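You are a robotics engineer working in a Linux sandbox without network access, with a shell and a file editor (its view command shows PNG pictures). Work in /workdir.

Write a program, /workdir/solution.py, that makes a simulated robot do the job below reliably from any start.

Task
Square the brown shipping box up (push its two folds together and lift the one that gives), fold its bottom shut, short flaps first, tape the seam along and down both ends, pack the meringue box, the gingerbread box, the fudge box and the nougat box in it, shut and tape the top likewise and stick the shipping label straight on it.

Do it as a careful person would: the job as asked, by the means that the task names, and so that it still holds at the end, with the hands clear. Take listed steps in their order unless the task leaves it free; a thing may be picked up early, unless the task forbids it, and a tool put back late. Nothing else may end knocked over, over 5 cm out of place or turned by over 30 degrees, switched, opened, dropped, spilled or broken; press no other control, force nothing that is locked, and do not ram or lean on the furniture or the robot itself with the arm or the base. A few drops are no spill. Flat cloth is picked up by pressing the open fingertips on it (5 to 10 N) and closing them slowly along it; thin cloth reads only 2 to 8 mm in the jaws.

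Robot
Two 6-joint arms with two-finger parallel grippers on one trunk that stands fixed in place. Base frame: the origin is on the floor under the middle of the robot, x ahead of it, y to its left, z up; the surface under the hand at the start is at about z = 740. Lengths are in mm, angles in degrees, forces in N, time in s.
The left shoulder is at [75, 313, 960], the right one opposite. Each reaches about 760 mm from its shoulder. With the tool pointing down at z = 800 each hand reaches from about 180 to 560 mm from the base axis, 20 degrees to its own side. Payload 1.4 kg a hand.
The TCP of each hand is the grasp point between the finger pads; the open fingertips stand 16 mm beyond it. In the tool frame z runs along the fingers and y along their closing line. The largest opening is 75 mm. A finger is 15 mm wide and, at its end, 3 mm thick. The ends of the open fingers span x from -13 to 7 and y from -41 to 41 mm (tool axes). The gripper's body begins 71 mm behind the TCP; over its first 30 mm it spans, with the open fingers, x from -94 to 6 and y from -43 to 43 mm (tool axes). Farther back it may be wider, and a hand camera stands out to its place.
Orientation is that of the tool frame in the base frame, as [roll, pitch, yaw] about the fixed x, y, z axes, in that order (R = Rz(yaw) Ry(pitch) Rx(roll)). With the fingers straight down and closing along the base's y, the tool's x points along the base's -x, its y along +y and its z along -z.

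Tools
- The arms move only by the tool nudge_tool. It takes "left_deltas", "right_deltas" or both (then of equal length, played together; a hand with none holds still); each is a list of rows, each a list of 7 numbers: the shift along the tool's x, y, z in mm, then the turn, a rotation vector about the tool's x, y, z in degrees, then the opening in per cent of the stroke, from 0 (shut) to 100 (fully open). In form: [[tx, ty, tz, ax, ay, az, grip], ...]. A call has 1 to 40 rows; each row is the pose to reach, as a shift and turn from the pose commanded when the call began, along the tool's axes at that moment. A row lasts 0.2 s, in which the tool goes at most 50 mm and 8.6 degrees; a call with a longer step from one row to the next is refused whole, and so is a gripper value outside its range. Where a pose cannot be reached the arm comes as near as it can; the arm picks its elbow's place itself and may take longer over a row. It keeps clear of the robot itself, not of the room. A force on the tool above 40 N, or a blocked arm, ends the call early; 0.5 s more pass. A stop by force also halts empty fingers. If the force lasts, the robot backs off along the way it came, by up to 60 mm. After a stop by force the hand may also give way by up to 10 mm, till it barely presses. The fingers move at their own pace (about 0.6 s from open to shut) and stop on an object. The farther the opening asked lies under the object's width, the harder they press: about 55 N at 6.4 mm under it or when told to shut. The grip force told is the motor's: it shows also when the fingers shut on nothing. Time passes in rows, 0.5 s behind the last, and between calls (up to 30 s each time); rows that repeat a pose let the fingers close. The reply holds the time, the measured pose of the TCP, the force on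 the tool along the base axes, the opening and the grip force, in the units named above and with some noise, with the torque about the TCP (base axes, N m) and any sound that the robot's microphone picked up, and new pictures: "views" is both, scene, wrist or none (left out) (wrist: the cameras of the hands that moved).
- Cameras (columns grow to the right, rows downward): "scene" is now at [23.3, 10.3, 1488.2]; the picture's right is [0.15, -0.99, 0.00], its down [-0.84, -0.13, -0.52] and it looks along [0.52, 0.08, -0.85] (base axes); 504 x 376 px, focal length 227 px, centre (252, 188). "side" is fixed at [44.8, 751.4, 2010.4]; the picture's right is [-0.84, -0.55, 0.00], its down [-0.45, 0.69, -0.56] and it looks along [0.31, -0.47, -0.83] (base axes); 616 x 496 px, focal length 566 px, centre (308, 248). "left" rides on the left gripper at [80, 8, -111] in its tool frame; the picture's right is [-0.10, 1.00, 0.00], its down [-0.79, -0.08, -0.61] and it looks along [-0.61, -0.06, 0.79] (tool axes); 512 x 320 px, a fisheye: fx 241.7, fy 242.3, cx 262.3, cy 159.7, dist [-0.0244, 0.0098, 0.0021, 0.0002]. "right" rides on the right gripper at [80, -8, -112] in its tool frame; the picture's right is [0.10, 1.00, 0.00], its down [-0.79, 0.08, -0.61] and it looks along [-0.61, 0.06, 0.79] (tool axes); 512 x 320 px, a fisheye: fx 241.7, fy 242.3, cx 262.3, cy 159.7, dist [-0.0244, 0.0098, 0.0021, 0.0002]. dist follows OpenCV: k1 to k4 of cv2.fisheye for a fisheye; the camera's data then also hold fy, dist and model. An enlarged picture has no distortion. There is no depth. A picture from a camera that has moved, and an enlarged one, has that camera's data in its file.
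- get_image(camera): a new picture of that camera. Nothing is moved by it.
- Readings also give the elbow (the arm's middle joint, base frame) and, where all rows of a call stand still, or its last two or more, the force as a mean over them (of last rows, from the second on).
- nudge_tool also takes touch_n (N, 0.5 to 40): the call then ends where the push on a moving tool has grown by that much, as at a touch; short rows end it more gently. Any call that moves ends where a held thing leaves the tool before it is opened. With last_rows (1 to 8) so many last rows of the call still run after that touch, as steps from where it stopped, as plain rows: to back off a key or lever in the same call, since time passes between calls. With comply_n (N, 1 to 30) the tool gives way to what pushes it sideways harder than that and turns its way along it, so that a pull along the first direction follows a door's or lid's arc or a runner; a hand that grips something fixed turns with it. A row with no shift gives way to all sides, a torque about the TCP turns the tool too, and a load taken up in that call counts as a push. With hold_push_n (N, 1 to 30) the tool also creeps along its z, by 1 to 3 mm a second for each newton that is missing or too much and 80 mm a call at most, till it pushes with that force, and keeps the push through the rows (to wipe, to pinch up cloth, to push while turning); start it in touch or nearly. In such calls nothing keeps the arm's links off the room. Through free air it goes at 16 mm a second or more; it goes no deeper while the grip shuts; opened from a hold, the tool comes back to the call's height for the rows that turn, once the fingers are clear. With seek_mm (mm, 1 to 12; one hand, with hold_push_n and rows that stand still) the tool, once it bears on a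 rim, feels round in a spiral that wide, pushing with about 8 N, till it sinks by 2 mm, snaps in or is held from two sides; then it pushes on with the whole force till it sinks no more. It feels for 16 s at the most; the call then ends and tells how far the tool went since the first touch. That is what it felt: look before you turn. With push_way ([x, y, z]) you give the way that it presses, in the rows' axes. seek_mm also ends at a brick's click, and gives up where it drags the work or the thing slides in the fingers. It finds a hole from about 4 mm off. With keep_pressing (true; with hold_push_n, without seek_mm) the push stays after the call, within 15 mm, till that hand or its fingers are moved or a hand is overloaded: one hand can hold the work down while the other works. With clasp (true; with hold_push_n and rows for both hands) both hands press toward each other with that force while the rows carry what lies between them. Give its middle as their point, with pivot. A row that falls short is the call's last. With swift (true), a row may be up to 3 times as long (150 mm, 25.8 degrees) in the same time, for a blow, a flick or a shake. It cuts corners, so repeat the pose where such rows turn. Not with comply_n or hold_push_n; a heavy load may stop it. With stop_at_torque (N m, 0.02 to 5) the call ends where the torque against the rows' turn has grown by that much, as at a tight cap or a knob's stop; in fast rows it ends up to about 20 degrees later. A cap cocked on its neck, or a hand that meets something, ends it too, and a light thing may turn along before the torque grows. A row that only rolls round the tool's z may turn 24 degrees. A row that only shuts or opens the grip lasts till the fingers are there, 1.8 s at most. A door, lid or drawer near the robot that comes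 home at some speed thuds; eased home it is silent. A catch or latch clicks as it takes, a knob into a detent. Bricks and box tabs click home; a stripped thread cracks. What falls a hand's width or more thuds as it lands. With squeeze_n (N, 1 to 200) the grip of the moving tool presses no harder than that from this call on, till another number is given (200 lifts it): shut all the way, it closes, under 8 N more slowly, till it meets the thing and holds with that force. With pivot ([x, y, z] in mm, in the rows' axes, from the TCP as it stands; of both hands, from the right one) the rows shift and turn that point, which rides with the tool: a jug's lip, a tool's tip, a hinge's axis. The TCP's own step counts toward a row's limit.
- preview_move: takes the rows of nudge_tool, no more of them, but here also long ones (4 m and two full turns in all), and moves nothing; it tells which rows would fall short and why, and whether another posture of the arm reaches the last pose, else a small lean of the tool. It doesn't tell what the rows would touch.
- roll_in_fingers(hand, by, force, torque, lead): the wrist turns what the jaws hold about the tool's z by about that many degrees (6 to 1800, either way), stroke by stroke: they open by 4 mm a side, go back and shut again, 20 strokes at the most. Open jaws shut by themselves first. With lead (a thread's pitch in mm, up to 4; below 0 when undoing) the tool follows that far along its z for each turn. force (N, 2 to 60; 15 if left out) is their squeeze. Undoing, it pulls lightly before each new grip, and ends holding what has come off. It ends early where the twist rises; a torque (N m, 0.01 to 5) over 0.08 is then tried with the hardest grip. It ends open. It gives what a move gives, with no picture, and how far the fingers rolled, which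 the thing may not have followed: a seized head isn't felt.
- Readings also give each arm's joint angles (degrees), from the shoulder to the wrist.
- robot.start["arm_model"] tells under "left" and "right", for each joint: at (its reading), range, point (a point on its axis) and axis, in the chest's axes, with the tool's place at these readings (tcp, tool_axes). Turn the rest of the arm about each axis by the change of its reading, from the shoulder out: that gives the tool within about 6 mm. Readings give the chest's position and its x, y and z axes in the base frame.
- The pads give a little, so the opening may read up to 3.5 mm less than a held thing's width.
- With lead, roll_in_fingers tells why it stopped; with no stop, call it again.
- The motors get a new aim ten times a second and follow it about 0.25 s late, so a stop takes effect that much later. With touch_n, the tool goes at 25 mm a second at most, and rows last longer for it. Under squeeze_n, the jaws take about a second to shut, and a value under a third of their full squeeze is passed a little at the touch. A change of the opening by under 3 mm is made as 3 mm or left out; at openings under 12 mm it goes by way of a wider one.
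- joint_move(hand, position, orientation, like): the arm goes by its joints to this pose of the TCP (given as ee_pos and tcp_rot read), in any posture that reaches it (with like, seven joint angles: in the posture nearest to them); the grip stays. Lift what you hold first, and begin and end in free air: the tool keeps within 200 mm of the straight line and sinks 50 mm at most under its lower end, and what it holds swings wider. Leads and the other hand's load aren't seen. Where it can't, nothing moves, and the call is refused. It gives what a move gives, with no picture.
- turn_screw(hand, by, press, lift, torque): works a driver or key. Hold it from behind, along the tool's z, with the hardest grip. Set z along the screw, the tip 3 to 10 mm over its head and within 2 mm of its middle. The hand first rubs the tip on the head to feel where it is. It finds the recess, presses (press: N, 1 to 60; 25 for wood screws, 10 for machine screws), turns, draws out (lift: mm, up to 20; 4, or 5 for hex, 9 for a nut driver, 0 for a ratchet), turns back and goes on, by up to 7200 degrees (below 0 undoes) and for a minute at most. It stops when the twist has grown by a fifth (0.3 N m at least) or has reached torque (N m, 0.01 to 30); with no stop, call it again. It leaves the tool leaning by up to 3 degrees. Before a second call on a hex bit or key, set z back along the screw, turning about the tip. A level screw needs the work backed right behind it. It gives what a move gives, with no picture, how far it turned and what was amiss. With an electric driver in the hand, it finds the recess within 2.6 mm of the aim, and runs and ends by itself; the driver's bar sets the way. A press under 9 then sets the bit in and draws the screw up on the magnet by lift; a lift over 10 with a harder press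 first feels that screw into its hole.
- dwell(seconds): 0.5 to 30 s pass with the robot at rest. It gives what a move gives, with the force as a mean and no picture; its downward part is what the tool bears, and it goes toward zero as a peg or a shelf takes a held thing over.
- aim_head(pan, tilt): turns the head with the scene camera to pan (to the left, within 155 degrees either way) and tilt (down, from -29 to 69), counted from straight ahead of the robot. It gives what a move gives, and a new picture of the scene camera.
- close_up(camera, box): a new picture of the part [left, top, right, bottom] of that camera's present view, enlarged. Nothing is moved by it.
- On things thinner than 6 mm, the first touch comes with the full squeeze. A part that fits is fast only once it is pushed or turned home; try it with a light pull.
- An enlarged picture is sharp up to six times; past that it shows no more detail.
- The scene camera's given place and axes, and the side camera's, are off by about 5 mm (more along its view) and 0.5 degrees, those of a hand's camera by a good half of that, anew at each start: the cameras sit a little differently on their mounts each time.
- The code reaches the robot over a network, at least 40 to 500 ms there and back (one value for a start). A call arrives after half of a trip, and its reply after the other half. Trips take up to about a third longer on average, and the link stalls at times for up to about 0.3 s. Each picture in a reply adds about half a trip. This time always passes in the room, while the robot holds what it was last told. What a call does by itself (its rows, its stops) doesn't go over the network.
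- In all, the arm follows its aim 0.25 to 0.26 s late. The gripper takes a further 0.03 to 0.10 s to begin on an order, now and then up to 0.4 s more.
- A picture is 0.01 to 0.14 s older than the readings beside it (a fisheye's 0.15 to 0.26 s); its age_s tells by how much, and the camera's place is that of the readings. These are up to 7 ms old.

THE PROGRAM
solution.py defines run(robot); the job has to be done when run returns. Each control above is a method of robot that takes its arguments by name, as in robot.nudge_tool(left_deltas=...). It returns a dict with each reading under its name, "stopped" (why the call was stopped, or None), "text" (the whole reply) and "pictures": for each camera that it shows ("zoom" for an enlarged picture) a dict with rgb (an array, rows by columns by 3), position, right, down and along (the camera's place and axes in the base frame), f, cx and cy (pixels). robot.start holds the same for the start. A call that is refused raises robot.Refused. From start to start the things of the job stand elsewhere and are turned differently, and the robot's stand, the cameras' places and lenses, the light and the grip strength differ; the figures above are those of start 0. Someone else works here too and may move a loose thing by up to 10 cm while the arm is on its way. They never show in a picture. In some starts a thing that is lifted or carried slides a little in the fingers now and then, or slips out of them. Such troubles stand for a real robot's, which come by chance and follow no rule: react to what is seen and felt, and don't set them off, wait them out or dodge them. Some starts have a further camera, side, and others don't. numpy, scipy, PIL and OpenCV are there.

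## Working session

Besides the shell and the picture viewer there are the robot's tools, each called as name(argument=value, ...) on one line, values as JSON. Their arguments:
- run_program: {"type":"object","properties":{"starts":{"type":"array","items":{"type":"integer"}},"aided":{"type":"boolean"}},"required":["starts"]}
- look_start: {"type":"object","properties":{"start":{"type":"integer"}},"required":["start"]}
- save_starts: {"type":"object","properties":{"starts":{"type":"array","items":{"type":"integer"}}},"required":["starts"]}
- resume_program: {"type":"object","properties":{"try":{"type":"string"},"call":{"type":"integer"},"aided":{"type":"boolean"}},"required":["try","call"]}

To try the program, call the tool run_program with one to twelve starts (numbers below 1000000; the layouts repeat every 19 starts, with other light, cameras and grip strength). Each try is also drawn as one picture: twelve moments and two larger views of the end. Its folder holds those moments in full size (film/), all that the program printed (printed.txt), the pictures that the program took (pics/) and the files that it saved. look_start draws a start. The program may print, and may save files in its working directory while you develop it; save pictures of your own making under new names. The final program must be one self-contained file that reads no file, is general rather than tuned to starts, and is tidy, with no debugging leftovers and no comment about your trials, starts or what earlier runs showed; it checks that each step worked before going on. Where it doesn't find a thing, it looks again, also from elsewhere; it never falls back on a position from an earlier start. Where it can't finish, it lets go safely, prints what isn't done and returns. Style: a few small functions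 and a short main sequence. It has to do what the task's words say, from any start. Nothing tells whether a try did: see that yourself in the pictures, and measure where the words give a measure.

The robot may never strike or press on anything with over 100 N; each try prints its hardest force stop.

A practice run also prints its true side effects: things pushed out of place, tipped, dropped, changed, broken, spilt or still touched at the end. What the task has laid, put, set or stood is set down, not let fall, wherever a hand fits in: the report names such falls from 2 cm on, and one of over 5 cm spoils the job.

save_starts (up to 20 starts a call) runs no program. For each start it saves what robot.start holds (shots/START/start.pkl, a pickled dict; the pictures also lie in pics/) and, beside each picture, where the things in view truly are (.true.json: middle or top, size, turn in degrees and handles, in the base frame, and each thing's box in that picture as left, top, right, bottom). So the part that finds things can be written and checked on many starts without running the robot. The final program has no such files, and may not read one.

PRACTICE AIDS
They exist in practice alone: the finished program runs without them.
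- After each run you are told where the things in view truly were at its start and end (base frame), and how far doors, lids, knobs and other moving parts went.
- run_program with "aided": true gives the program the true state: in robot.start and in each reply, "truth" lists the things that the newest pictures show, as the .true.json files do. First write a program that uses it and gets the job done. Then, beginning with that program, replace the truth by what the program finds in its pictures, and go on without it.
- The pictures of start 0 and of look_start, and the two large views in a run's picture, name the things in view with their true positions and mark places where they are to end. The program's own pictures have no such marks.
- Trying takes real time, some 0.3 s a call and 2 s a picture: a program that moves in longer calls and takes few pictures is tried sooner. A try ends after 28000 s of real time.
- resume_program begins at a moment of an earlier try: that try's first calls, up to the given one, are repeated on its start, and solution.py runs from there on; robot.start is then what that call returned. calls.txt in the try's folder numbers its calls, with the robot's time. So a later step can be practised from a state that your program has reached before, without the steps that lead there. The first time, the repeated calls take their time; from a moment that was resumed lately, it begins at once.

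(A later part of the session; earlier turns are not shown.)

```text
truly, at the end (base frame, mm): brown shipping box middle [259.0, 146.0, 742.0], turned -82.0 degrees; meringue box middle [219.0, 356.0, 761.0], turned -93.0 degrees; brown shipping box inside top [215.0, 139.0, 823.0], turned -82.0 degrees; gingerbread box middle [304.0, 461.0, 757.0], turned 7.0 degrees; fudge box middle [320.0, -429.0, 755.0], turned 58.0 degrees; nougat box middle [214.0, -408.0, 754.0], turned -58.0 degrees; shipping label middle [483.0, 347.0, 815.0], turned -99.0 degrees; red tape gun middle [194.0, 424.0, 985.0], turned -135.0 degrees; short toadstool stem middle [298.0, -620.0, 777.0], turned -90.0 degrees; chocolate fir middle [398.0, -620.0, 795.0], turned -90.0 degrees; tall toadstool stem middle [348.0, -670.0, 788.0], turned -90.0 degrees; cake pillar middle [448.0, -620.0, 801.0], turned -90.0 degrees; chocolate fir middle [398.0, -670.0, 795.0], turned -90.0 degrees; short toadstool stem middle [298.0, -720.0, 777.0], turned -90.0 degrees; cake pillar middle [448.0, -670.0, 801.0], turned -90.0 degrees; chocolate fir middle [398.0, -720.0, 795.0], turned -90.0 degrees
truly, parts that move: brown shipping box left top flap turns from 90 (shut) to 0 (open) degrees: 0 at the start, 0 to 0 on the way, 0 at the end; brown shipping box left wall turns from 90 (shut) to 0 (open) degrees: 2 at the start, 2 to 2 on the way, 2 at the end; brown shipping box front top flap turns from 90 (shut) to 0 (open) degrees: 0 at the start, 0 to 0 on the way, 0 at the end; brown shipping box left bottom flap turns from 90 (shut) to 0 (open) degrees: 0 at the start, 0 to 0 on the way, 0 at the end; brown shipping box front bottom flap turns from 90 (shut) to 0 (open) degrees: 0 at the start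, 0 to 0 on the way, 0 at the end; brown shipping box right top flap turns from 90 (shut) to 0 (open) degrees: -0 at the start, -0 to -0 on the way, -0 at the end; brown shipping box right wall turns from 90 (shut) to 0 (open) degrees: 2 at the start, 2 to 2 on the way, 2 at the end; brown shipping box back top flap turns from 90 (shut) to 0 (open) degrees: 0 at the start, 0 to 0 on the way, 0 at the end

start 0: the program ran to its end; ended at 266 s after 166 calls; force stops 1, the hardest at 40 N; side effects: none; picture: runs/097_start0/film.png
truly, at the start (base frame, mm): meringue box middle [397.0, 285.0, 761.0], turned -116.0 degrees; brown shipping box inside top [465.0, 97.0, 824.0], turned -119.0 degrees; gingerbread box middle [386.0, 494.0, 757.0], turned -124.0 degrees; fudge box middle [631.0, -405.0, 755.0], turned 38.0 degrees; nougat box middle [439.0, -404.0, 754.0], turned -151.0 degrees; shipping label middle [512.0, 390.0, 815.0], turned -109.0 degrees; brown shipping box right bottom flap middle [335.0, -49.0, 744.0], turned to -0.0 degrees (shut 90.0, open 0.0); brown shipping box back bottom flap middle [346.0, -20.0, 751.0], turned to 0.0 degrees (shut 90.0, open 0.0); brown shipping box back wall middle [426.0, -65.0, 751.0], turned to 178.0 degrees (shut 90.0, open 0.0); brown shipping box back top flap middle [506.0, -109.0, 751.0], turned to 0.5 degrees (shut 90.0, open 0.0); brown shipping box front bottom flap middle [424.0, 119.0, 742.0], turned to 0.0 degrees (shut 90.0, open 0.0); red tape gun middle [566.0, -213.0, 769.0], turned -7.0 degrees; brown shipping box left bottom flap middle [442.0, 144.0, 749.0], turned to 0.0 degrees (shut 90.0, open 0.0); brown shipping box left wall middle [518.0, 101.0, 749.0], turned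 to 2.0 degrees (shut 90.0, open 0.0); brown shipping box front top flap middle [584.0, 31.0, 742.0], turned to -0.0 degrees (shut 90.0, open 0.0); brown shipping box left top flap middle [595.0, 59.0, 749.0], turned to 0.0 degrees (shut 90.0, open 0.0)
truly, at the end (base frame, mm): brown shipping box middle [427.0, -93.0, 742.0], turned -112.0 degrees; meringue box middle [397.0, 285.0, 761.0], turned -116.0 degrees; brown shipping box inside top [385.0, -76.0, 823.0], turned -112.0 degrees; gingerbread box middle [386.0, 494.0, 757.0], turned -124.0 degrees; fudge box middle [631.0, -405.0, 755.0], turned 38.0 degrees; nougat box middle [439.0, -404.0, 754.0], turned -151.0 degrees; shipping label middle [512.0, 390.0, 815.0], turned -109.0 degrees; short toadstool stem middle [448.0, -620.0, 777.0], turned -90.0 degrees; brown shipping box right wall middle [386.0, -192.0, 824.0], turned to 93.3 degrees (shut 90.0, open 0.0); brown shipping box right bottom flap middle [305.0, -159.0, 823.0], turned to -0.0 degrees (shut 90.0, open 0.0); brown shipping box right top flap middle [467.0, -224.0, 823.0], turned to 1.5 degrees (shut 90.0, open 0.0); tall toadstool stem middle [498.0, -670.0, 788.0], turned -90.0 degrees; label feeder middle [537.0, 382.0, 777.0], turned -109.0 degrees; short toadstool stem middle [448.0, -720.0, 777.0], turned -90.0 degrees; chocolate fir middle [548.0, -620.0, 795.0], turned -90.0 degrees; chocolate fir middle [548.0, -670.0, 795.0], turned -90.0 degrees
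truly, parts that move: brown shipping box right bottom flap turns from 90 (shut) to 0 (open) degrees: -0 at the start, -0 to -0 on the way, -0 at the end; brown shipping box back bottom flap turns from 90 (shut) to 0 (open) degrees: 0 at the start, 0 to 0 on the way, 0 at the end; brown shipping box back wall turns from 90 (shut) to 0 (open) degrees: 178 at the start, 45 to 178 on the way, 86.7 at the end; brown shipping box back top flap turns from 90 (shut) to 0 (open) degrees: 0.5 at the start, 0.4 to 3 on the way, 1.2 at the end; brown shipping box front bottom flap turns from 90 (shut) to 0 (open) degrees: 0 at the start, -2 to 1 on the way, 0.7 at the end; brown shipping box left bottom flap turns from 90 (shut) to 0 (open) degrees: 0 at the start, -0.2 to 0.5 on the way, -0.2 at the end; brown shipping box left wall turns from 90 (shut) to 0 (open) degrees: 2 at the start, 2 to 135 on the way, 93.3 at the end; brown shipping box front top flap turns from 90 (shut) to 0 (open) degrees: -0 at the start, -0 to 0.5 on the way, 0.5 at the end

start 7: the program ran to its end; ended at 309 s after 163 calls; force stops 0; side effects: none; picture: runs/097_start7/film.png
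truly, at the start (base frame, mm): brown shipping box middle [532.0, 182.0, 742.0], turned -103.0 degrees; meringue box middle [358.0, 310.0, 761.0], turned -98.0 degrees; brown shipping box inside top [488.0, 192.0, 823.0], turned -103.0 degrees; gingerbread box middle [444.0, 474.0, 757.0], turned 68.0 degrees; fudge box middle [325.0, -419.0, 755.0], turned 121.0 degrees; nougat box middle [454.0, -434.0, 754.0], turned 166.0 degrees; shipping label middle [564.0, 388.0, 815.0], turned -98.0 degrees; brown shipping box left bottom flap middle [453.0, 231.0, 748.0], turned to 0.0 degrees (shut 90.0, open 0.0); brown shipping box front bottom flap middle [442.0, 202.0, 742.0], turned to 0.0 degrees (shut 90.0, open 0.0); short toadstool stem middle [398.0, -620.0, 777.0], turned -90.0 degrees; brown shipping box back bottom flap middle [408.0, 46.0, 751.0], turned to 0.0 degrees (shut 90.0, open 0.0); brown shipping box left wall middle [538.0, 212.0, 748.0], turned to 2.0 degrees (shut 90.0, open 0.0); brown shipping box right bottom flap middle [405.0, 16.0, 745.0], turned to -0.0 degrees (shut 90.0, open 0.0); chocolate fir middle [498.0, -620.0, 795.0], turned -90.0 degrees; tall toadstool stem middle [448.0, -670.0, 788.0], turned -90.0 degrees; brown shipping box back wall middle [497.0, 26.0, 751.0], turned to 178.0 degrees (shut 90.0, open 0.0)
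truly, at the end (base frame, mm): brown shipping box middle [547.0, 210.0, 742.0], turned -111.0 degrees; meringue box middle [358.0, 310.0, 761.0], turned -98.0 degrees; brown shipping box inside top [505.0, 226.0, 824.0], turned -111.0 degrees; gingerbread box middle [444.0, 474.0, 757.0], turned 68.0 degrees; fudge box middle [325.0, -419.0, 755.0], turned 121.0 degrees; nougat box middle [454.0, -434.0, 754.0], turned 166.0 degrees; shipping label middle [564.0, 388.0, 815.0], turned -98.0 degrees; short toadstool stem middle [398.0, -620.0, 777.0], turned -90.0 degrees; tall toadstool stem middle [448.0, -670.0, 788.0], turned -90.0 degrees; chocolate fir middle [498.0, -620.0, 795.0], turned -90.0 degrees; short toadstool stem middle [398.0, -720.0, 777.0], turned -90.0 degrees; chocolate fir middle [498.0, -670.0, 795.0], turned -90.0 degrees; cake pillar middle [548.0, -620.0, 801.0], turned -90.0 degrees; drying block middle [473.0, -695.0, 754.0], turned -90.0 degrees; brown shipping box left bottom flap middle [476.0, 270.0, 748.0], turned to 0.4 degrees (shut 90.0, open 0.0); chocolate fir middle [498.0, -720.0, 795.0], turned -90.0 degrees
truly, parts that move: brown shipping box left bottom flap turns from 90 (shut) to 0 (open) degrees: 0 at the start, 0 to 0.4 on the way, 0.4 at the end; brown shipping box front bottom flap turns from 90 (shut) to 0 (open) degrees: 0 at the start, -0.3 to 0.1 on the way, -0 at the end; brown shipping box back bottom flap turns from 90 (shut) to 0 (open) degrees: 0 at the start, 0 to 0.4 on the way, 0.3 at the end; brown shipping box left wall turns from 90 (shut) to 0 (open) degrees: 2 at the start, 2 to 3.4 on the way, 2 at the end; brown shipping box right bottom flap turns from 90 (shut) to 0 (open) degrees: -0 at the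 start, -0 to -0 on the way, 0 at the end; brown shipping box back wall turns from 90 (shut) to 0 (open) degrees: 178 at the start, 176.6 to 178 on the way, 178 at the end; brown shipping box left top flap turns from 90 (shut) to 0 (open) degrees: 0 at the start, 0 to 0 on the way, 0 at the end; brown shipping box front top flap turns from 90 (shut) to 0 (open) degrees: 0 at the start, -0.1 to 0.2 on the way, 0 at the end
Stopped, because the folds stay flat. Not done: square the box up

start 6: the program ran to its end; ended at 335 s after 210 calls; force stops 1, the hardest at 40 N; side effects: none; picture: runs/097_start6/film.png
truly, at the start (base frame, mm): brown shipping box middle [397.0, -43.0, 742.0], turned -119.0 degrees; meringue box middle [255.0, 170.0, 761.0], turned -59.0 degrees; brown shipping box inside top [358.0, -22.0, 823.0], turned -119.0 degrees; gingerbread box middle [362.0, 192.0, 757.0], turned -64.0 degrees; fudge box middle [275.0, -572.0, 755.0], turned 156.0 degrees; nougat box middle [467.0, -554.0, 754.0], turned -60.0 degrees; shipping label middle [535.0, 182.0, 815.0], turned -105.0 degrees; brown shipping box left bottom flap middle [335.0, 26.0, 748.0], turned to 0.0 degrees (shut 90.0, open 0.0); brown shipping box front bottom flap middle [317.0, 1.0, 742.0], turned to 0.0 degrees (shut 90.0, open 0.0); brown shipping box left wall middle [412.0, -17.0, 748.0], turned to 2.0 degrees (shut 90.0, open 0.0); short toadstool stem middle [348.0, -770.0, 777.0], turned -90.0 degrees; brown shipping box left top flap middle [488.0, -59.0, 748.0], turned to 0.0 degrees (shut 90.0, open 0.0); label feeder middle [560.0, 176.0, 777.0], turned -105.0 degrees; chocolate fir middle [448.0, -770.0, 795.0], turned -90.0 degrees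; brown shipping box front top flap middle [477.0, -87.0, 742.0], turned to 0.0 degrees (shut 90.0, open 0.0); brown shipping box back bottom flap middle [240.0, -139.0, 751.0], turned to 0.0 degrees (shut 90.0, open 0.0)
truly, at the end (base frame, mm): brown shipping box middle [482.0, 11.0, 742.0], turned -107.0 degrees; meringue box middle [255.0, 170.0, 761.0], turned -59.0 degrees; brown shipping box inside top [439.0, 24.0, 824.0], turned -107.0 degrees; gingerbread box middle [367.0, 212.0, 757.0], turned -56.0 degrees; fudge box middle [275.0, -572.0, 755.0], turned 156.0 degrees; nougat box middle [467.0, -554.0, 754.0], turned -60.0 degrees; shipping label middle [536.0, 182.0, 815.0], turned -105.0 degrees; red tape gun middle [483.0, -382.0, 769.0], turned 12.0 degrees; short toadstool stem middle [348.0, -770.0, 777.0], turned -90.0 degrees; chocolate fir middle [448.0, -770.0, 795.0], turned -90.0 degrees; brown shipping box right bottom flap middle [345.0, -143.0, 764.0], turned to -0.0 degrees (shut 90.0, open 0.0); brown shipping box right wall middle [429.0, -168.0, 764.0], turned to 15.8 degrees (shut 90.0, open 0.0); brown shipping box back bottom flap middle [351.0, -110.0, 789.0], turned to 0.0 degrees (shut 90.0, open 0.0); tall toadstool stem middle [398.0, -820.0, 788.0], turned -90.0 degrees; cake pillar middle [498.0, -770.0, 801.0], turned -90.0 degrees; brown shipping box back wall middle [438.0, -136.0, 789.0], turned to 164.2 degrees (shut 90.0, open 0.0)
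truly, parts that move: brown shipping box left bottom flap turns from 90 (shut) to 0 (open) degrees: 0 at the start, 0 to 0.7 on the way, 0.4 at the end; brown shipping box front bottom flap turns from 90 (shut) to 0 (open) degrees: 0 at the start, -0.1 to 0.9 on the way, -0 at the end; brown shipping box left wall turns from 90 (shut) to 0 (open) degrees: 2 at the start, 2 to 44.5 on the way, 15.8 at the end; brown shipping box left top flap turns from 90 (shut) to 0 (open) degrees: 0 at the start, 0 to 0 on the way, 0 at the end; brown shipping box front top flap turns from 90 (shut) to 0 (open) degrees: 0 at the start, 0 to 0.1 on the way, 0.1 at the end; brown shipping box back bottom flap turns from 90 (shut) to 0 (open) degrees: 0 at the start, 0 to 0 on the way, 0 at the end; brown shipping box right top flap turns from 90 (shut) to 0 (open) degrees: -0 at the start, -0 to -0 on the way, -0 at the end; brown shipping box right wall turns from 90 (shut) to 0 (open) degrees: 2 at the start, 2 to 44.5 on the way, 15.8 at the end
Stopped, because stopped in row 5 (left hand): the force on the tool passed its limit at 40 N (the readings are from after the stop); the commanded pose is now the measured one. Not done: square the box up

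start 8: the program ran to its end; ended at 336 s after 200 calls; force stops 0; side effects: none; picture: runs/097_start8/film.png
truly, at the start (base frame, mm): brown shipping box middle [407.0, -79.0, 742.0], turned -77.0 degrees; meringue box middle [457.0, 320.0, 761.0], turned -162.0 degrees; brown shipping box inside top [364.0, -89.0, 823.0], turned -77.0 degrees; gingerbread box middle [483.0, 194.0, 757.0], turned -115.0 degrees; fudge box middle [550.0, -624.0, 755.0], turned 129.0 degrees; nougat box middle [661.0, -557.0, 754.0], turned -11.0 degrees; shipping label middle [643.0, 171.0, 815.0], turned -95.0 degrees; brown shipping box back bottom flap middle [354.0, -256.0, 751.0], turned to 0.0 degrees (shut 90.0, open 0.0); short toadstool stem middle [448.0, -770.0, 777.0], turned -90.0 degrees; brown shipping box back wall middle [443.0, -235.0, 751.0], turned to 178.0 degrees (shut 90.0, open 0.0)
truly, at the end (base frame, mm): brown shipping box middle [441.0, -170.0, 742.0], turned -91.0 degrees; meringue box middle [457.0, 320.0, 761.0], turned -162.0 degrees; brown shipping box inside top [396.0, -170.0, 823.0], turned -91.0 degrees; gingerbread box middle [483.0, 194.0, 757.0], turned -115.0 degrees; fudge box middle [550.0, -624.0, 755.0], turned 129.0 degrees; nougat box middle [661.0, -557.0, 754.0], turned -11.0 degrees; shipping label middle [643.0, 171.0, 815.0], turned -95.0 degrees; brown shipping box right bottom flap middle [352.0, -276.0, 823.0], turned to -0.0 degrees (shut 90.0, open 0.0); brown shipping box right wall middle [439.0, -278.0, 824.0], turned to 93.1 degrees (shut 90.0, open 0.0); brown shipping box back bottom flap middle [350.0, -160.0, 905.0], turned to 0.0 degrees (shut 90.0, open 0.0); brown shipping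 box back wall middle [441.0, -161.0, 905.0], turned to 86.9 degrees (shut 90.0, open 0.0); brown shipping box right top flap middle [527.0, -279.0, 823.0], turned to -0.0 degrees (shut 90.0, open 0.0); short toadstool stem middle [448.0, -770.0, 777.0], turned -90.0 degrees; brown shipping box front bottom flap middle [349.0, -169.0, 742.0], turned to 0.1 degrees (shut 90.0, open 0.0); red tape gun middle [580.0, -407.0, 769.0], turned -8.0 degrees; brown shipping box back top flap middle [532.0, -163.0, 905.0], turned to 0.0 degrees (shut 90.0, open 0.0)
truly, parts that move: brown shipping box back bottom flap turns from 90 (shut) to 0 (open) degrees: 0 at the start, 0 to 0 on the way, 0 at the end; brown shipping box back wall turns from 90 (shut) to 0 (open) degrees: 178 at the start, 45 to 178 on the way, 86.9 at the end; brown shipping box left top flap turns from 90 (shut) to 0 (open) degrees: 0 at the start, 0 to 0 on the way, 0 at the end; brown shipping box left wall turns from 90 (shut) to 0 (open) degrees: 2 at the start, 2 to 135 on the way, 93.3 at the end; brown shipping box front top flap turns from 90 (shut) to 0 (open) degrees: 0 at the start, 0 to 0.1 on the way, 0.1 at the end; brown shipping box left bottom flap turns from 90 (shut) to 0 (open) degrees: 0 at the start, 0 to 0.4 on the way, 0.3 at the end; brown shipping box front bottom flap turns from 90 (shut) to 0 (open) degrees: 0 at the start, -0.2 to 0.8 on the way, 0.1 at the end; brown shipping box back top flap turns from 90 (shut) to 0 (open) degrees: 0 at the start, 0 to 0 on the way, 0 at the end

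start 2: the program ran to its end; ended at 308 s after 162 calls; force stops 0; side effects: none; picture: runs/097_start2/film.png
truly, at the start (base frame, mm): meringue box middle [299.0, 331.0, 761.0], turned 21.0 degrees; brown shipping box inside top [312.0, 129.0, 823.0], turned -83.0 degrees; gingerbread box middle [307.0, 452.0, 757.0], turned -174.0 degrees; fudge box middle [294.0, -393.0, 755.0], turned -6.0 degrees; nougat box middle [421.0, -422.0, 754.0], turned -126.0 degrees; shipping label middle [443.0, 361.0, 815.0], turned -109.0 degrees; label feeder middle [467.0, 353.0, 777.0], turned -109.0 degrees; brown shipping box left wall middle [352.0, 164.0, 748.0], turned to 2.0 degrees (shut 90.0, open 0.0); brown shipping box left top flap middle [439.0, 174.0, 748.0], turned to 0.0 degrees (shut 90.0, open 0.0); brown shipping box left bottom flap middle [266.0, 154.0, 748.0], turned to 0.0 degrees (shut 90.0, open 0.0); red tape gun middle [415.0, -233.0, 769.0], turned -13.0 degrees; short toadstool stem middle [348.0, -620.0, 777.0], turned -90.0 degrees; brown shipping box front top flap middle [447.0, 145.0, 742.0], turned to 0.0 degrees (shut 90.0, open 0.0); brown shipping box front bottom flap middle [265.0, 124.0, 742.0], turned to 0.0 degrees (shut 90.0, open 0.0); chocolate fir middle [448.0, -620.0, 795.0], turned -90.0 degrees; tall toadstool stem middle [398.0, -670.0, 788.0], turned -90.0 degrees
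truly, at the end (base frame, mm): brown shipping box middle [454.0, 173.0, 742.0], turned -100.0 degrees; meringue box middle [299.0, 331.0, 761.0], turned 21.0 degrees; brown shipping box inside top [410.0, 180.0, 823.0], turned -100.0 degrees; gingerbread box middle [307.0, 452.0, 757.0], turned -174.0 degrees; fudge box middle [294.0, -393.0, 755.0], turned -6.0 degrees; nougat box middle [421.0, -422.0, 754.0], turned -126.0 degrees; shipping label middle [443.0, 361.0, 815.0], turned -109.0 degrees; short toadstool stem middle [348.0, -620.0, 777.0], turned -90.0 degrees; chocolate fir middle [448.0, -620.0, 795.0], turned -90.0 degrees; tall toadstool stem middle [398.0, -670.0, 788.0], turned -90.0 degrees; label feeder middle [467.0, 353.0, 777.0], turned -109.0 degrees; chocolate fir middle [448.0, -670.0, 795.0], turned -90.0 degrees; short toadstool stem middle [348.0, -720.0, 777.0], turned -90.0 degrees; cake pillar middle [498.0, -620.0, 801.0], turned -90.0 degrees; cake pillar middle [498.0, -670.0, 801.0], turned -90.0 degrees; drying block middle [423.0, -695.0, 754.0], turned -90.0 degrees
truly, parts that move: brown shipping box left wall turns from 90 (shut) to 0 (open) degrees: 2 at the start, 2 to 41.3 on the way, 14.8 at the end; brown shipping box left top flap turns from 90 (shut) to 0 (open) degrees: 0 at the start, -0.1 to 0 on the way, -0.1 at the end; brown shipping box left bottom flap turns from 90 (shut) to 0 (open) degrees: 0 at the start, 0 to 1 on the way, 0.4 at the end; brown shipping box front top flap turns from 90 (shut) to 0 (open) degrees: 0 at the start, 0 to 0.7 on the way, 0.7 at the end; brown shipping box front bottom flap turns from 90 (shut) to 0 (open) degrees: 0 at the start, -0.6 to 0.1 on the way, 0 at the end; brown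 shipping box back wall turns from 90 (shut) to 0 (open) degrees: 178 at the start, 138.7 to 178 on the way, 165.2 at the end; brown shipping box back bottom flap turns from 90 (shut) to 0 (open) degrees: 0 at the start, -0.8 to 0.2 on the way, -0.8 at the end; brown shipping box back top flap turns from 90 (shut) to 0 (open) degrees: 0 at the start, 0 to 0 on the way, 0 at the end
Stopped, because stopped in row 3 (left hand): the arm was blocked (hand on something outside); the commanded pose is now the measured one. Not done: square the box up

start 4: the program ran to its end; ended at 217 s after 147 calls; force stops 0; side effects: none; picture: runs/097_start4/film.png
truly, at the start (base frame, mm): meringue box middle [373.0, 403.0, 761.0], turned 19.0 degrees; brown shipping box inside top [333.0, 30.0, 823.0], turned -90.0 degrees; gingerbread box middle [250.0, 234.0, 757.0], turned 72.0 degrees; fudge box middle [271.0, -542.0, 755.0], turned 149.0 degrees; nougat box middle [382.0, -527.0, 754.0], turned -5.0 degrees; shipping label middle [483.0, 250.0, 815.0], turned -90.0 degrees; brown shipping box left bottom flap middle [291.0, 60.0, 748.0], turned to 0.0 degrees (shut 90.0, open 0.0); brown shipping box left wall middle [378.0, 60.0, 748.0], turned to 2.0 degrees (shut 90.0, open 0.0); brown shipping box front bottom flap middle [287.0, 30.0, 742.0], turned to 0.0 degrees (shut 90.0, open 0.0); short toadstool stem middle [348.0, -720.0, 777.0], turned -90.0 degrees; red tape gun middle [387.0, -353.0, 769.0], turned -2.0 degrees; chocolate fir middle [448.0, -720.0, 795.0], turned -90.0 degrees; brown shipping box left top flap middle [465.0, 60.0, 748.0], turned to 0.0 degrees (shut 90.0, open 0.0); cake pillar middle [498.0, -720.0, 801.0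], turned -90.0 degrees; label feeder middle [509.0, 250.0, 777.0], turned -90.0 degrees; tall toadstool stem middle [398.0, -770.0, 788.0], turned -90.0 degrees
truly, at the end (base frame, mm): brown shipping box middle [427.0, 82.0, 742.0], turned -94.0 degrees; meringue box middle [373.0, 403.0, 761.0], turned 19.0 degrees; brown shipping box inside top [383.0, 85.0, 824.0], turned -94.0 degrees; gingerbread box middle [250.0, 234.0, 757.0], turned 72.0 degrees; fudge box middle [271.0, -542.0, 755.0], turned 149.0 degrees; nougat box middle [382.0, -527.0, 754.0], turned -5.0 degrees; shipping label middle [483.0, 250.0, 815.0], turned -90.0 degrees; red tape gun middle [387.0, -353.0, 769.0], turned -2.0 degrees; short toadstool stem middle [348.0, -720.0, 777.0], turned -90.0 degrees; chocolate fir middle [448.0, -720.0, 795.0], turned -90.0 degrees; tall toadstool stem middle [398.0, -770.0, 788.0], turned -90.0 degrees; cake pillar middle [498.0, -720.0, 801.0], turned -90.0 degrees; label feeder middle [509.0, 250.0, 777.0], turned -90.0 degrees; chocolate fir middle [448.0, -770.0, 795.0], turned -90.0 degrees; short toadstool stem middle [348.0, -820.0, 777.0], turned -90.0 degrees; cake pillar middle [498.0, -770.0, 801.0], turned -90.0 degrees
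truly, parts that move: brown shipping box left bottom flap turns from 90 (shut) to 0 (open) degrees: 0 at the start, 0 to 4.5 on the way, 0.8 at the end; brown shipping box left wall turns from 90 (shut) to 0 (open) degrees: 2 at the start, 2 to 2 on the way, 2 at the end; brown shipping box front bottom flap turns from 90 (shut) to 0 (open) degrees: 0 at the start, -4.2 to 0.1 on the way, -0.5 at the end; brown shipping box left top flap turns from 90 (shut) to 0 (open) degrees: 0 at the start, -0.4 to 0 on the way, -0.4 at the end; brown shipping box right bottom flap turns from 90 (shut) to 0 (open) degrees: -0 at the start, -0.2 to 0.1 on the way, -0.2 at the end; brown shipping box front top flap turns from 90 (shut) to 0 (open) degrees: 0 at the start, 0 to 0.8 on the way, 0.8 at the end; brown shipping box back wall turns from 90 (shut) to 0 (open) degrees: 178 at the start, 178 to 178 on the way, 178 at the end; brown shipping box back bottom flap turns from 90 (shut) to 0 (open) degrees: 0 at the start, 0 to 0.5 on the way, 0.5 at the end
Stopped, because the folds stay flat. Not done: square the box up

start 14: the program ran to its end; ended at 259 s after 148 calls; force stops 0; side effects: none; picture: runs/097_start14/film.png
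truly, at the start (base frame, mm): brown shipping box middle [443.0, 66.0, 742.0], turned -73.0 degrees; meringue box middle [365.0, 276.0, 761.0], turned 91.0 degrees; brown shipping box inside top [400.0, 54.0, 823.0], turned -73.0 degrees; gingerbread box middle [338.0, 400.0, 757.0], turned 29.0 degrees; fudge box middle [324.0, -403.0, 755.0], turned 34.0 degrees; nougat box middle [556.0, -466.0, 754.0], turned -89.0 degrees; shipping label middle [528.0, 296.0, 815.0], turned -108.0 degrees; brown shipping box front bottom flap middle [356.0, 40.0, 742.0], turned to 0.0 degrees (shut 90.0, open 0.0); brown shipping box back bottom flap middle [401.0, -113.0, 751.0], turned to 0.0 degrees (shut 90.0, open 0.0); brown shipping box left bottom flap middle [351.0, 70.0, 748.0], turned to 0.0 degrees (shut 90.0, open 0.0); brown shipping box left wall middle [435.0, 95.0, 748.0], turned to 2.0 degrees (shut 90.0, open 0.0); brown shipping box left top flap middle [518.0, 120.0, 748.0], turned to 0.0 degrees (shut 90.0, open 0.0); brown shipping box back wall middle [489.0, -87.0, 751.0], turned to 178.0 degrees (shut 90.0, open 0.0); label feeder middle [553.0, 288.0, 777.0], turned -108.0 degrees; brown shipping box front top flap middle [531.0, 92.0, 742.0], turned to 0.0 degrees (shut 90.0, open 0.0); red tape gun middle [475.0, -263.0, 769.0], turned 3.0 degrees
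truly, at the end (base frame, mm): brown shipping box middle [461.0, -64.0, 742.0], turned -83.0 degrees; meringue box middle [365.0, 276.0, 761.0], turned 91.0 degrees; brown shipping box inside top [416.0, -69.0, 823.0], turned -83.0 degrees; gingerbread box middle [338.0, 400.0, 757.0], turned 29.0 degrees; fudge box middle [324.0, -403.0, 755.0], turned 34.0 degrees; nougat box middle [556.0, -466.0, 754.0], turned -89.0 degrees; shipping label middle [528.0, 296.0, 815.0], turned -108.0 degrees; short toadstool stem middle [398.0, -670.0, 777.0], turned -90.0 degrees; chocolate fir middle [498.0, -670.0, 795.0], turned -90.0 degrees; brown shipping box right bottom flap middle [387.0, -181.0, 823.0], turned to -0.0 degrees (shut 90.0, open 0.0); tall toadstool stem middle [448.0, -720.0, 788.0], turned -90.0 degrees; short toadstool stem middle [398.0, -770.0, 777.0], turned -90.0 degrees; chocolate fir middle [498.0, -720.0, 795.0], turned -90.0 degrees; cake pillar middle [548.0, -670.0, 801.0], turned -90.0 degrees; red tape gun middle [476.0, -263.0, 769.0], turned 3.0 degrees; brown shipping box right wall middle [473.0, -170.0, 824.0], turned to 93.2 degrees (shut 90.0, open 0.0)
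truly, parts that move: brown shipping box front bottom flap turns from 90 (shut) to 0 (open) degrees: 0 at the start, -0.1 to 0.2 on the way, 0.2 at the end; brown shipping box back bottom flap turns from 90 (shut) to 0 (open) degrees: 0 at the start, 0 to 0 on the way, 0 at the end; brown shipping box left bottom flap turns from 90 (shut) to 0 (open) degrees: 0 at the start, -0.3 to 0.4 on the way, -0.3 at the end; brown shipping box left wall turns from 90 (shut) to 0 (open) degrees: 2 at the start, 2 to 135 on the way, 93.3 at the end; brown shipping box left top flap turns from 90 (shut) to 0 (open) degrees: 0 at the start, 0 to 0 on the way, 0 at the end; brown shipping box back wall turns from 90 (shut) to 0 (open) degrees: 178 at the start, 45 to 178 on the way, 86.7 at the end; brown shipping box front top flap turns from 90 (shut) to 0 (open) degrees: 0 at the start, 0 to 0.2 on the way, 0.2 at the end; brown shipping box back top flap turns from 90 (shut) to 0 (open) degrees: 0 at the start, 0 to 0 on the way, 0 at the end

start 15: the program ran to its end; ended at 181 s after 115 calls; force stops 0; side effects: none; picture: runs/097_start15/film.png
truly, at the start (base frame, mm): brown shipping box middle [428.0, 130.0, 742.0], turned -90.0 degrees; meringue box middle [403.0, 489.0, 761.0], turned 167.0 degrees; brown shipping box inside top [383.0, 130.0, 823.0], turned -90.0 degrees; gingerbread box middle [440.0, 320.0, 757.0], turned 117.0 degrees; fudge box middle [385.0, -425.0, 755.0], turned 8.0 degrees; nougat box middle [541.0, -395.0, 754.0], turned 132.0 degrees; shipping label middle [533.0, 350.0, 815.0], turned -90.0 degrees; brown shipping box left bottom flap middle [341.0, 160.0, 748.0], turned to 0.0 degrees (shut 90.0, open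 0.0); brown shipping box front bottom flap middle [337.0, 130.0, 742.0], turned to 0.0 degrees (shut 90.0, open 0.0); brown shipping box left wall middle [428.0, 160.0, 748.0], turned to 2.0 degrees (shut 90.0, open 0.0); brown shipping box left top flap middle [516.0, 160.0, 748.0], turned to 0.0 degrees (shut 90.0, open 0.0); short toadstool stem middle [398.0, -620.0, 777.0], turned -90.0 degrees; red tape gun middle [436.0, -254.0, 769.0], turned -2.0 degrees; brown shipping box front top flap middle [519.0, 130.0, 742.0], turned to 0.0 degrees (shut 90.0, open 0.0); label feeder middle [559.0, 350.0, 777.0], turned -90.0 degrees; brown shipping box back bottom flap middle [337.0, -30.0, 751.0], turned to 0.0 degrees (shut 90.0, open 0.0)
truly, at the end (base frame, mm): brown shipping box middle [442.0, -5.0, 742.0], turned -95.0 degrees; meringue box middle [403.0, 489.0, 761.0], turned 167.0 degrees; brown shipping box inside top [397.0, -1.0, 823.0], turned -95.0 degrees; gingerbread box middle [440.0, 320.0, 757.0], turned 117.0 degrees; fudge box middle [385.0, -425.0, 755.0], turned 8.0 degrees; nougat box middle [541.0, -395.0, 754.0], turned 132.0 degrees; shipping label middle [533.0, 350.0, 815.0], turned -90.0 degrees; short toadstool stem middle [398.0, -620.0, 777.0], turned -90.0 degrees; tall toadstool stem middle [448.0, -670.0, 788.0], turned -90.0 degrees; chocolate fir middle [498.0, -620.0, 795.0], turned -90.0 degrees; short toadstool stem middle [398.0, -720.0, 777.0], turned -90.0 degrees; chocolate fir middle [498.0, -670.0, 795.0], turned -90.0 degrees; cake pillar middle [548.0, -620.0, 801.0], turned -90.0 degrees; red tape gun middle [436.0, -254.0, 769.0], turned -2.0 degrees; drying block middle [473.0, -695.0, 754.0], turned -90.0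 degrees; chocolate fir middle [498.0, -720.0, 795.0], turned -90.0 degrees
truly, parts that move: brown shipping box left bottom flap turns from 90 (shut) to 0 (open) degrees: 0 at the start, -0.5 to 0.5 on the way, -0.5 at the end; brown shipping box front bottom flap turns from 90 (shut) to 0 (open) degrees: 0 at the start, -0.2 to 1.2 on the way, 1.1 at the end; brown shipping box left wall turns from 90 (shut) to 0 (open) degrees: 2 at the start, 2 to 135 on the way, 135 at the end; brown shipping box left top flap turns from 90 (shut) to 0 (open) degrees: 0 at the start, 0 to 0 on the way, 0 at the end; brown shipping box front top flap turns from 90 (shut) to 0 (open) degrees: 0 at the start, 0 to 0.1 on the way, 0.1 at the end; brown shipping box back bottom flap turns from 90 (shut) to 0 (open) degrees: 0 at the start, 0 to 0 on the way, 0 at the end; brown shipping box right bottom flap turns from 90 (shut) to 0 (open) degrees: -0 at the start, -0 to -0 on the way, 0 at the end; brown shipping box back wall turns from 90 (shut) to 0 (open) degrees: 178 at the start, 45 to 178 on the way, 86.8 at the end
```

```bash
cd /workdir && ls runs | tail -30
```

```text
092_start15
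092_start2
092_start4
093_start10
093_start14
093_start15
093_start17
094_start14
094_start15
094_start17
094_start7
095_start10
096_start0
096_start10
096_start17
096_start6
096_start7
096_start8
097_start0
097_start10
097_start14
097_start15
097_start17
097_start2
097_start20
097_start39
097_start4
097_start6
097_start7
097_start8
```

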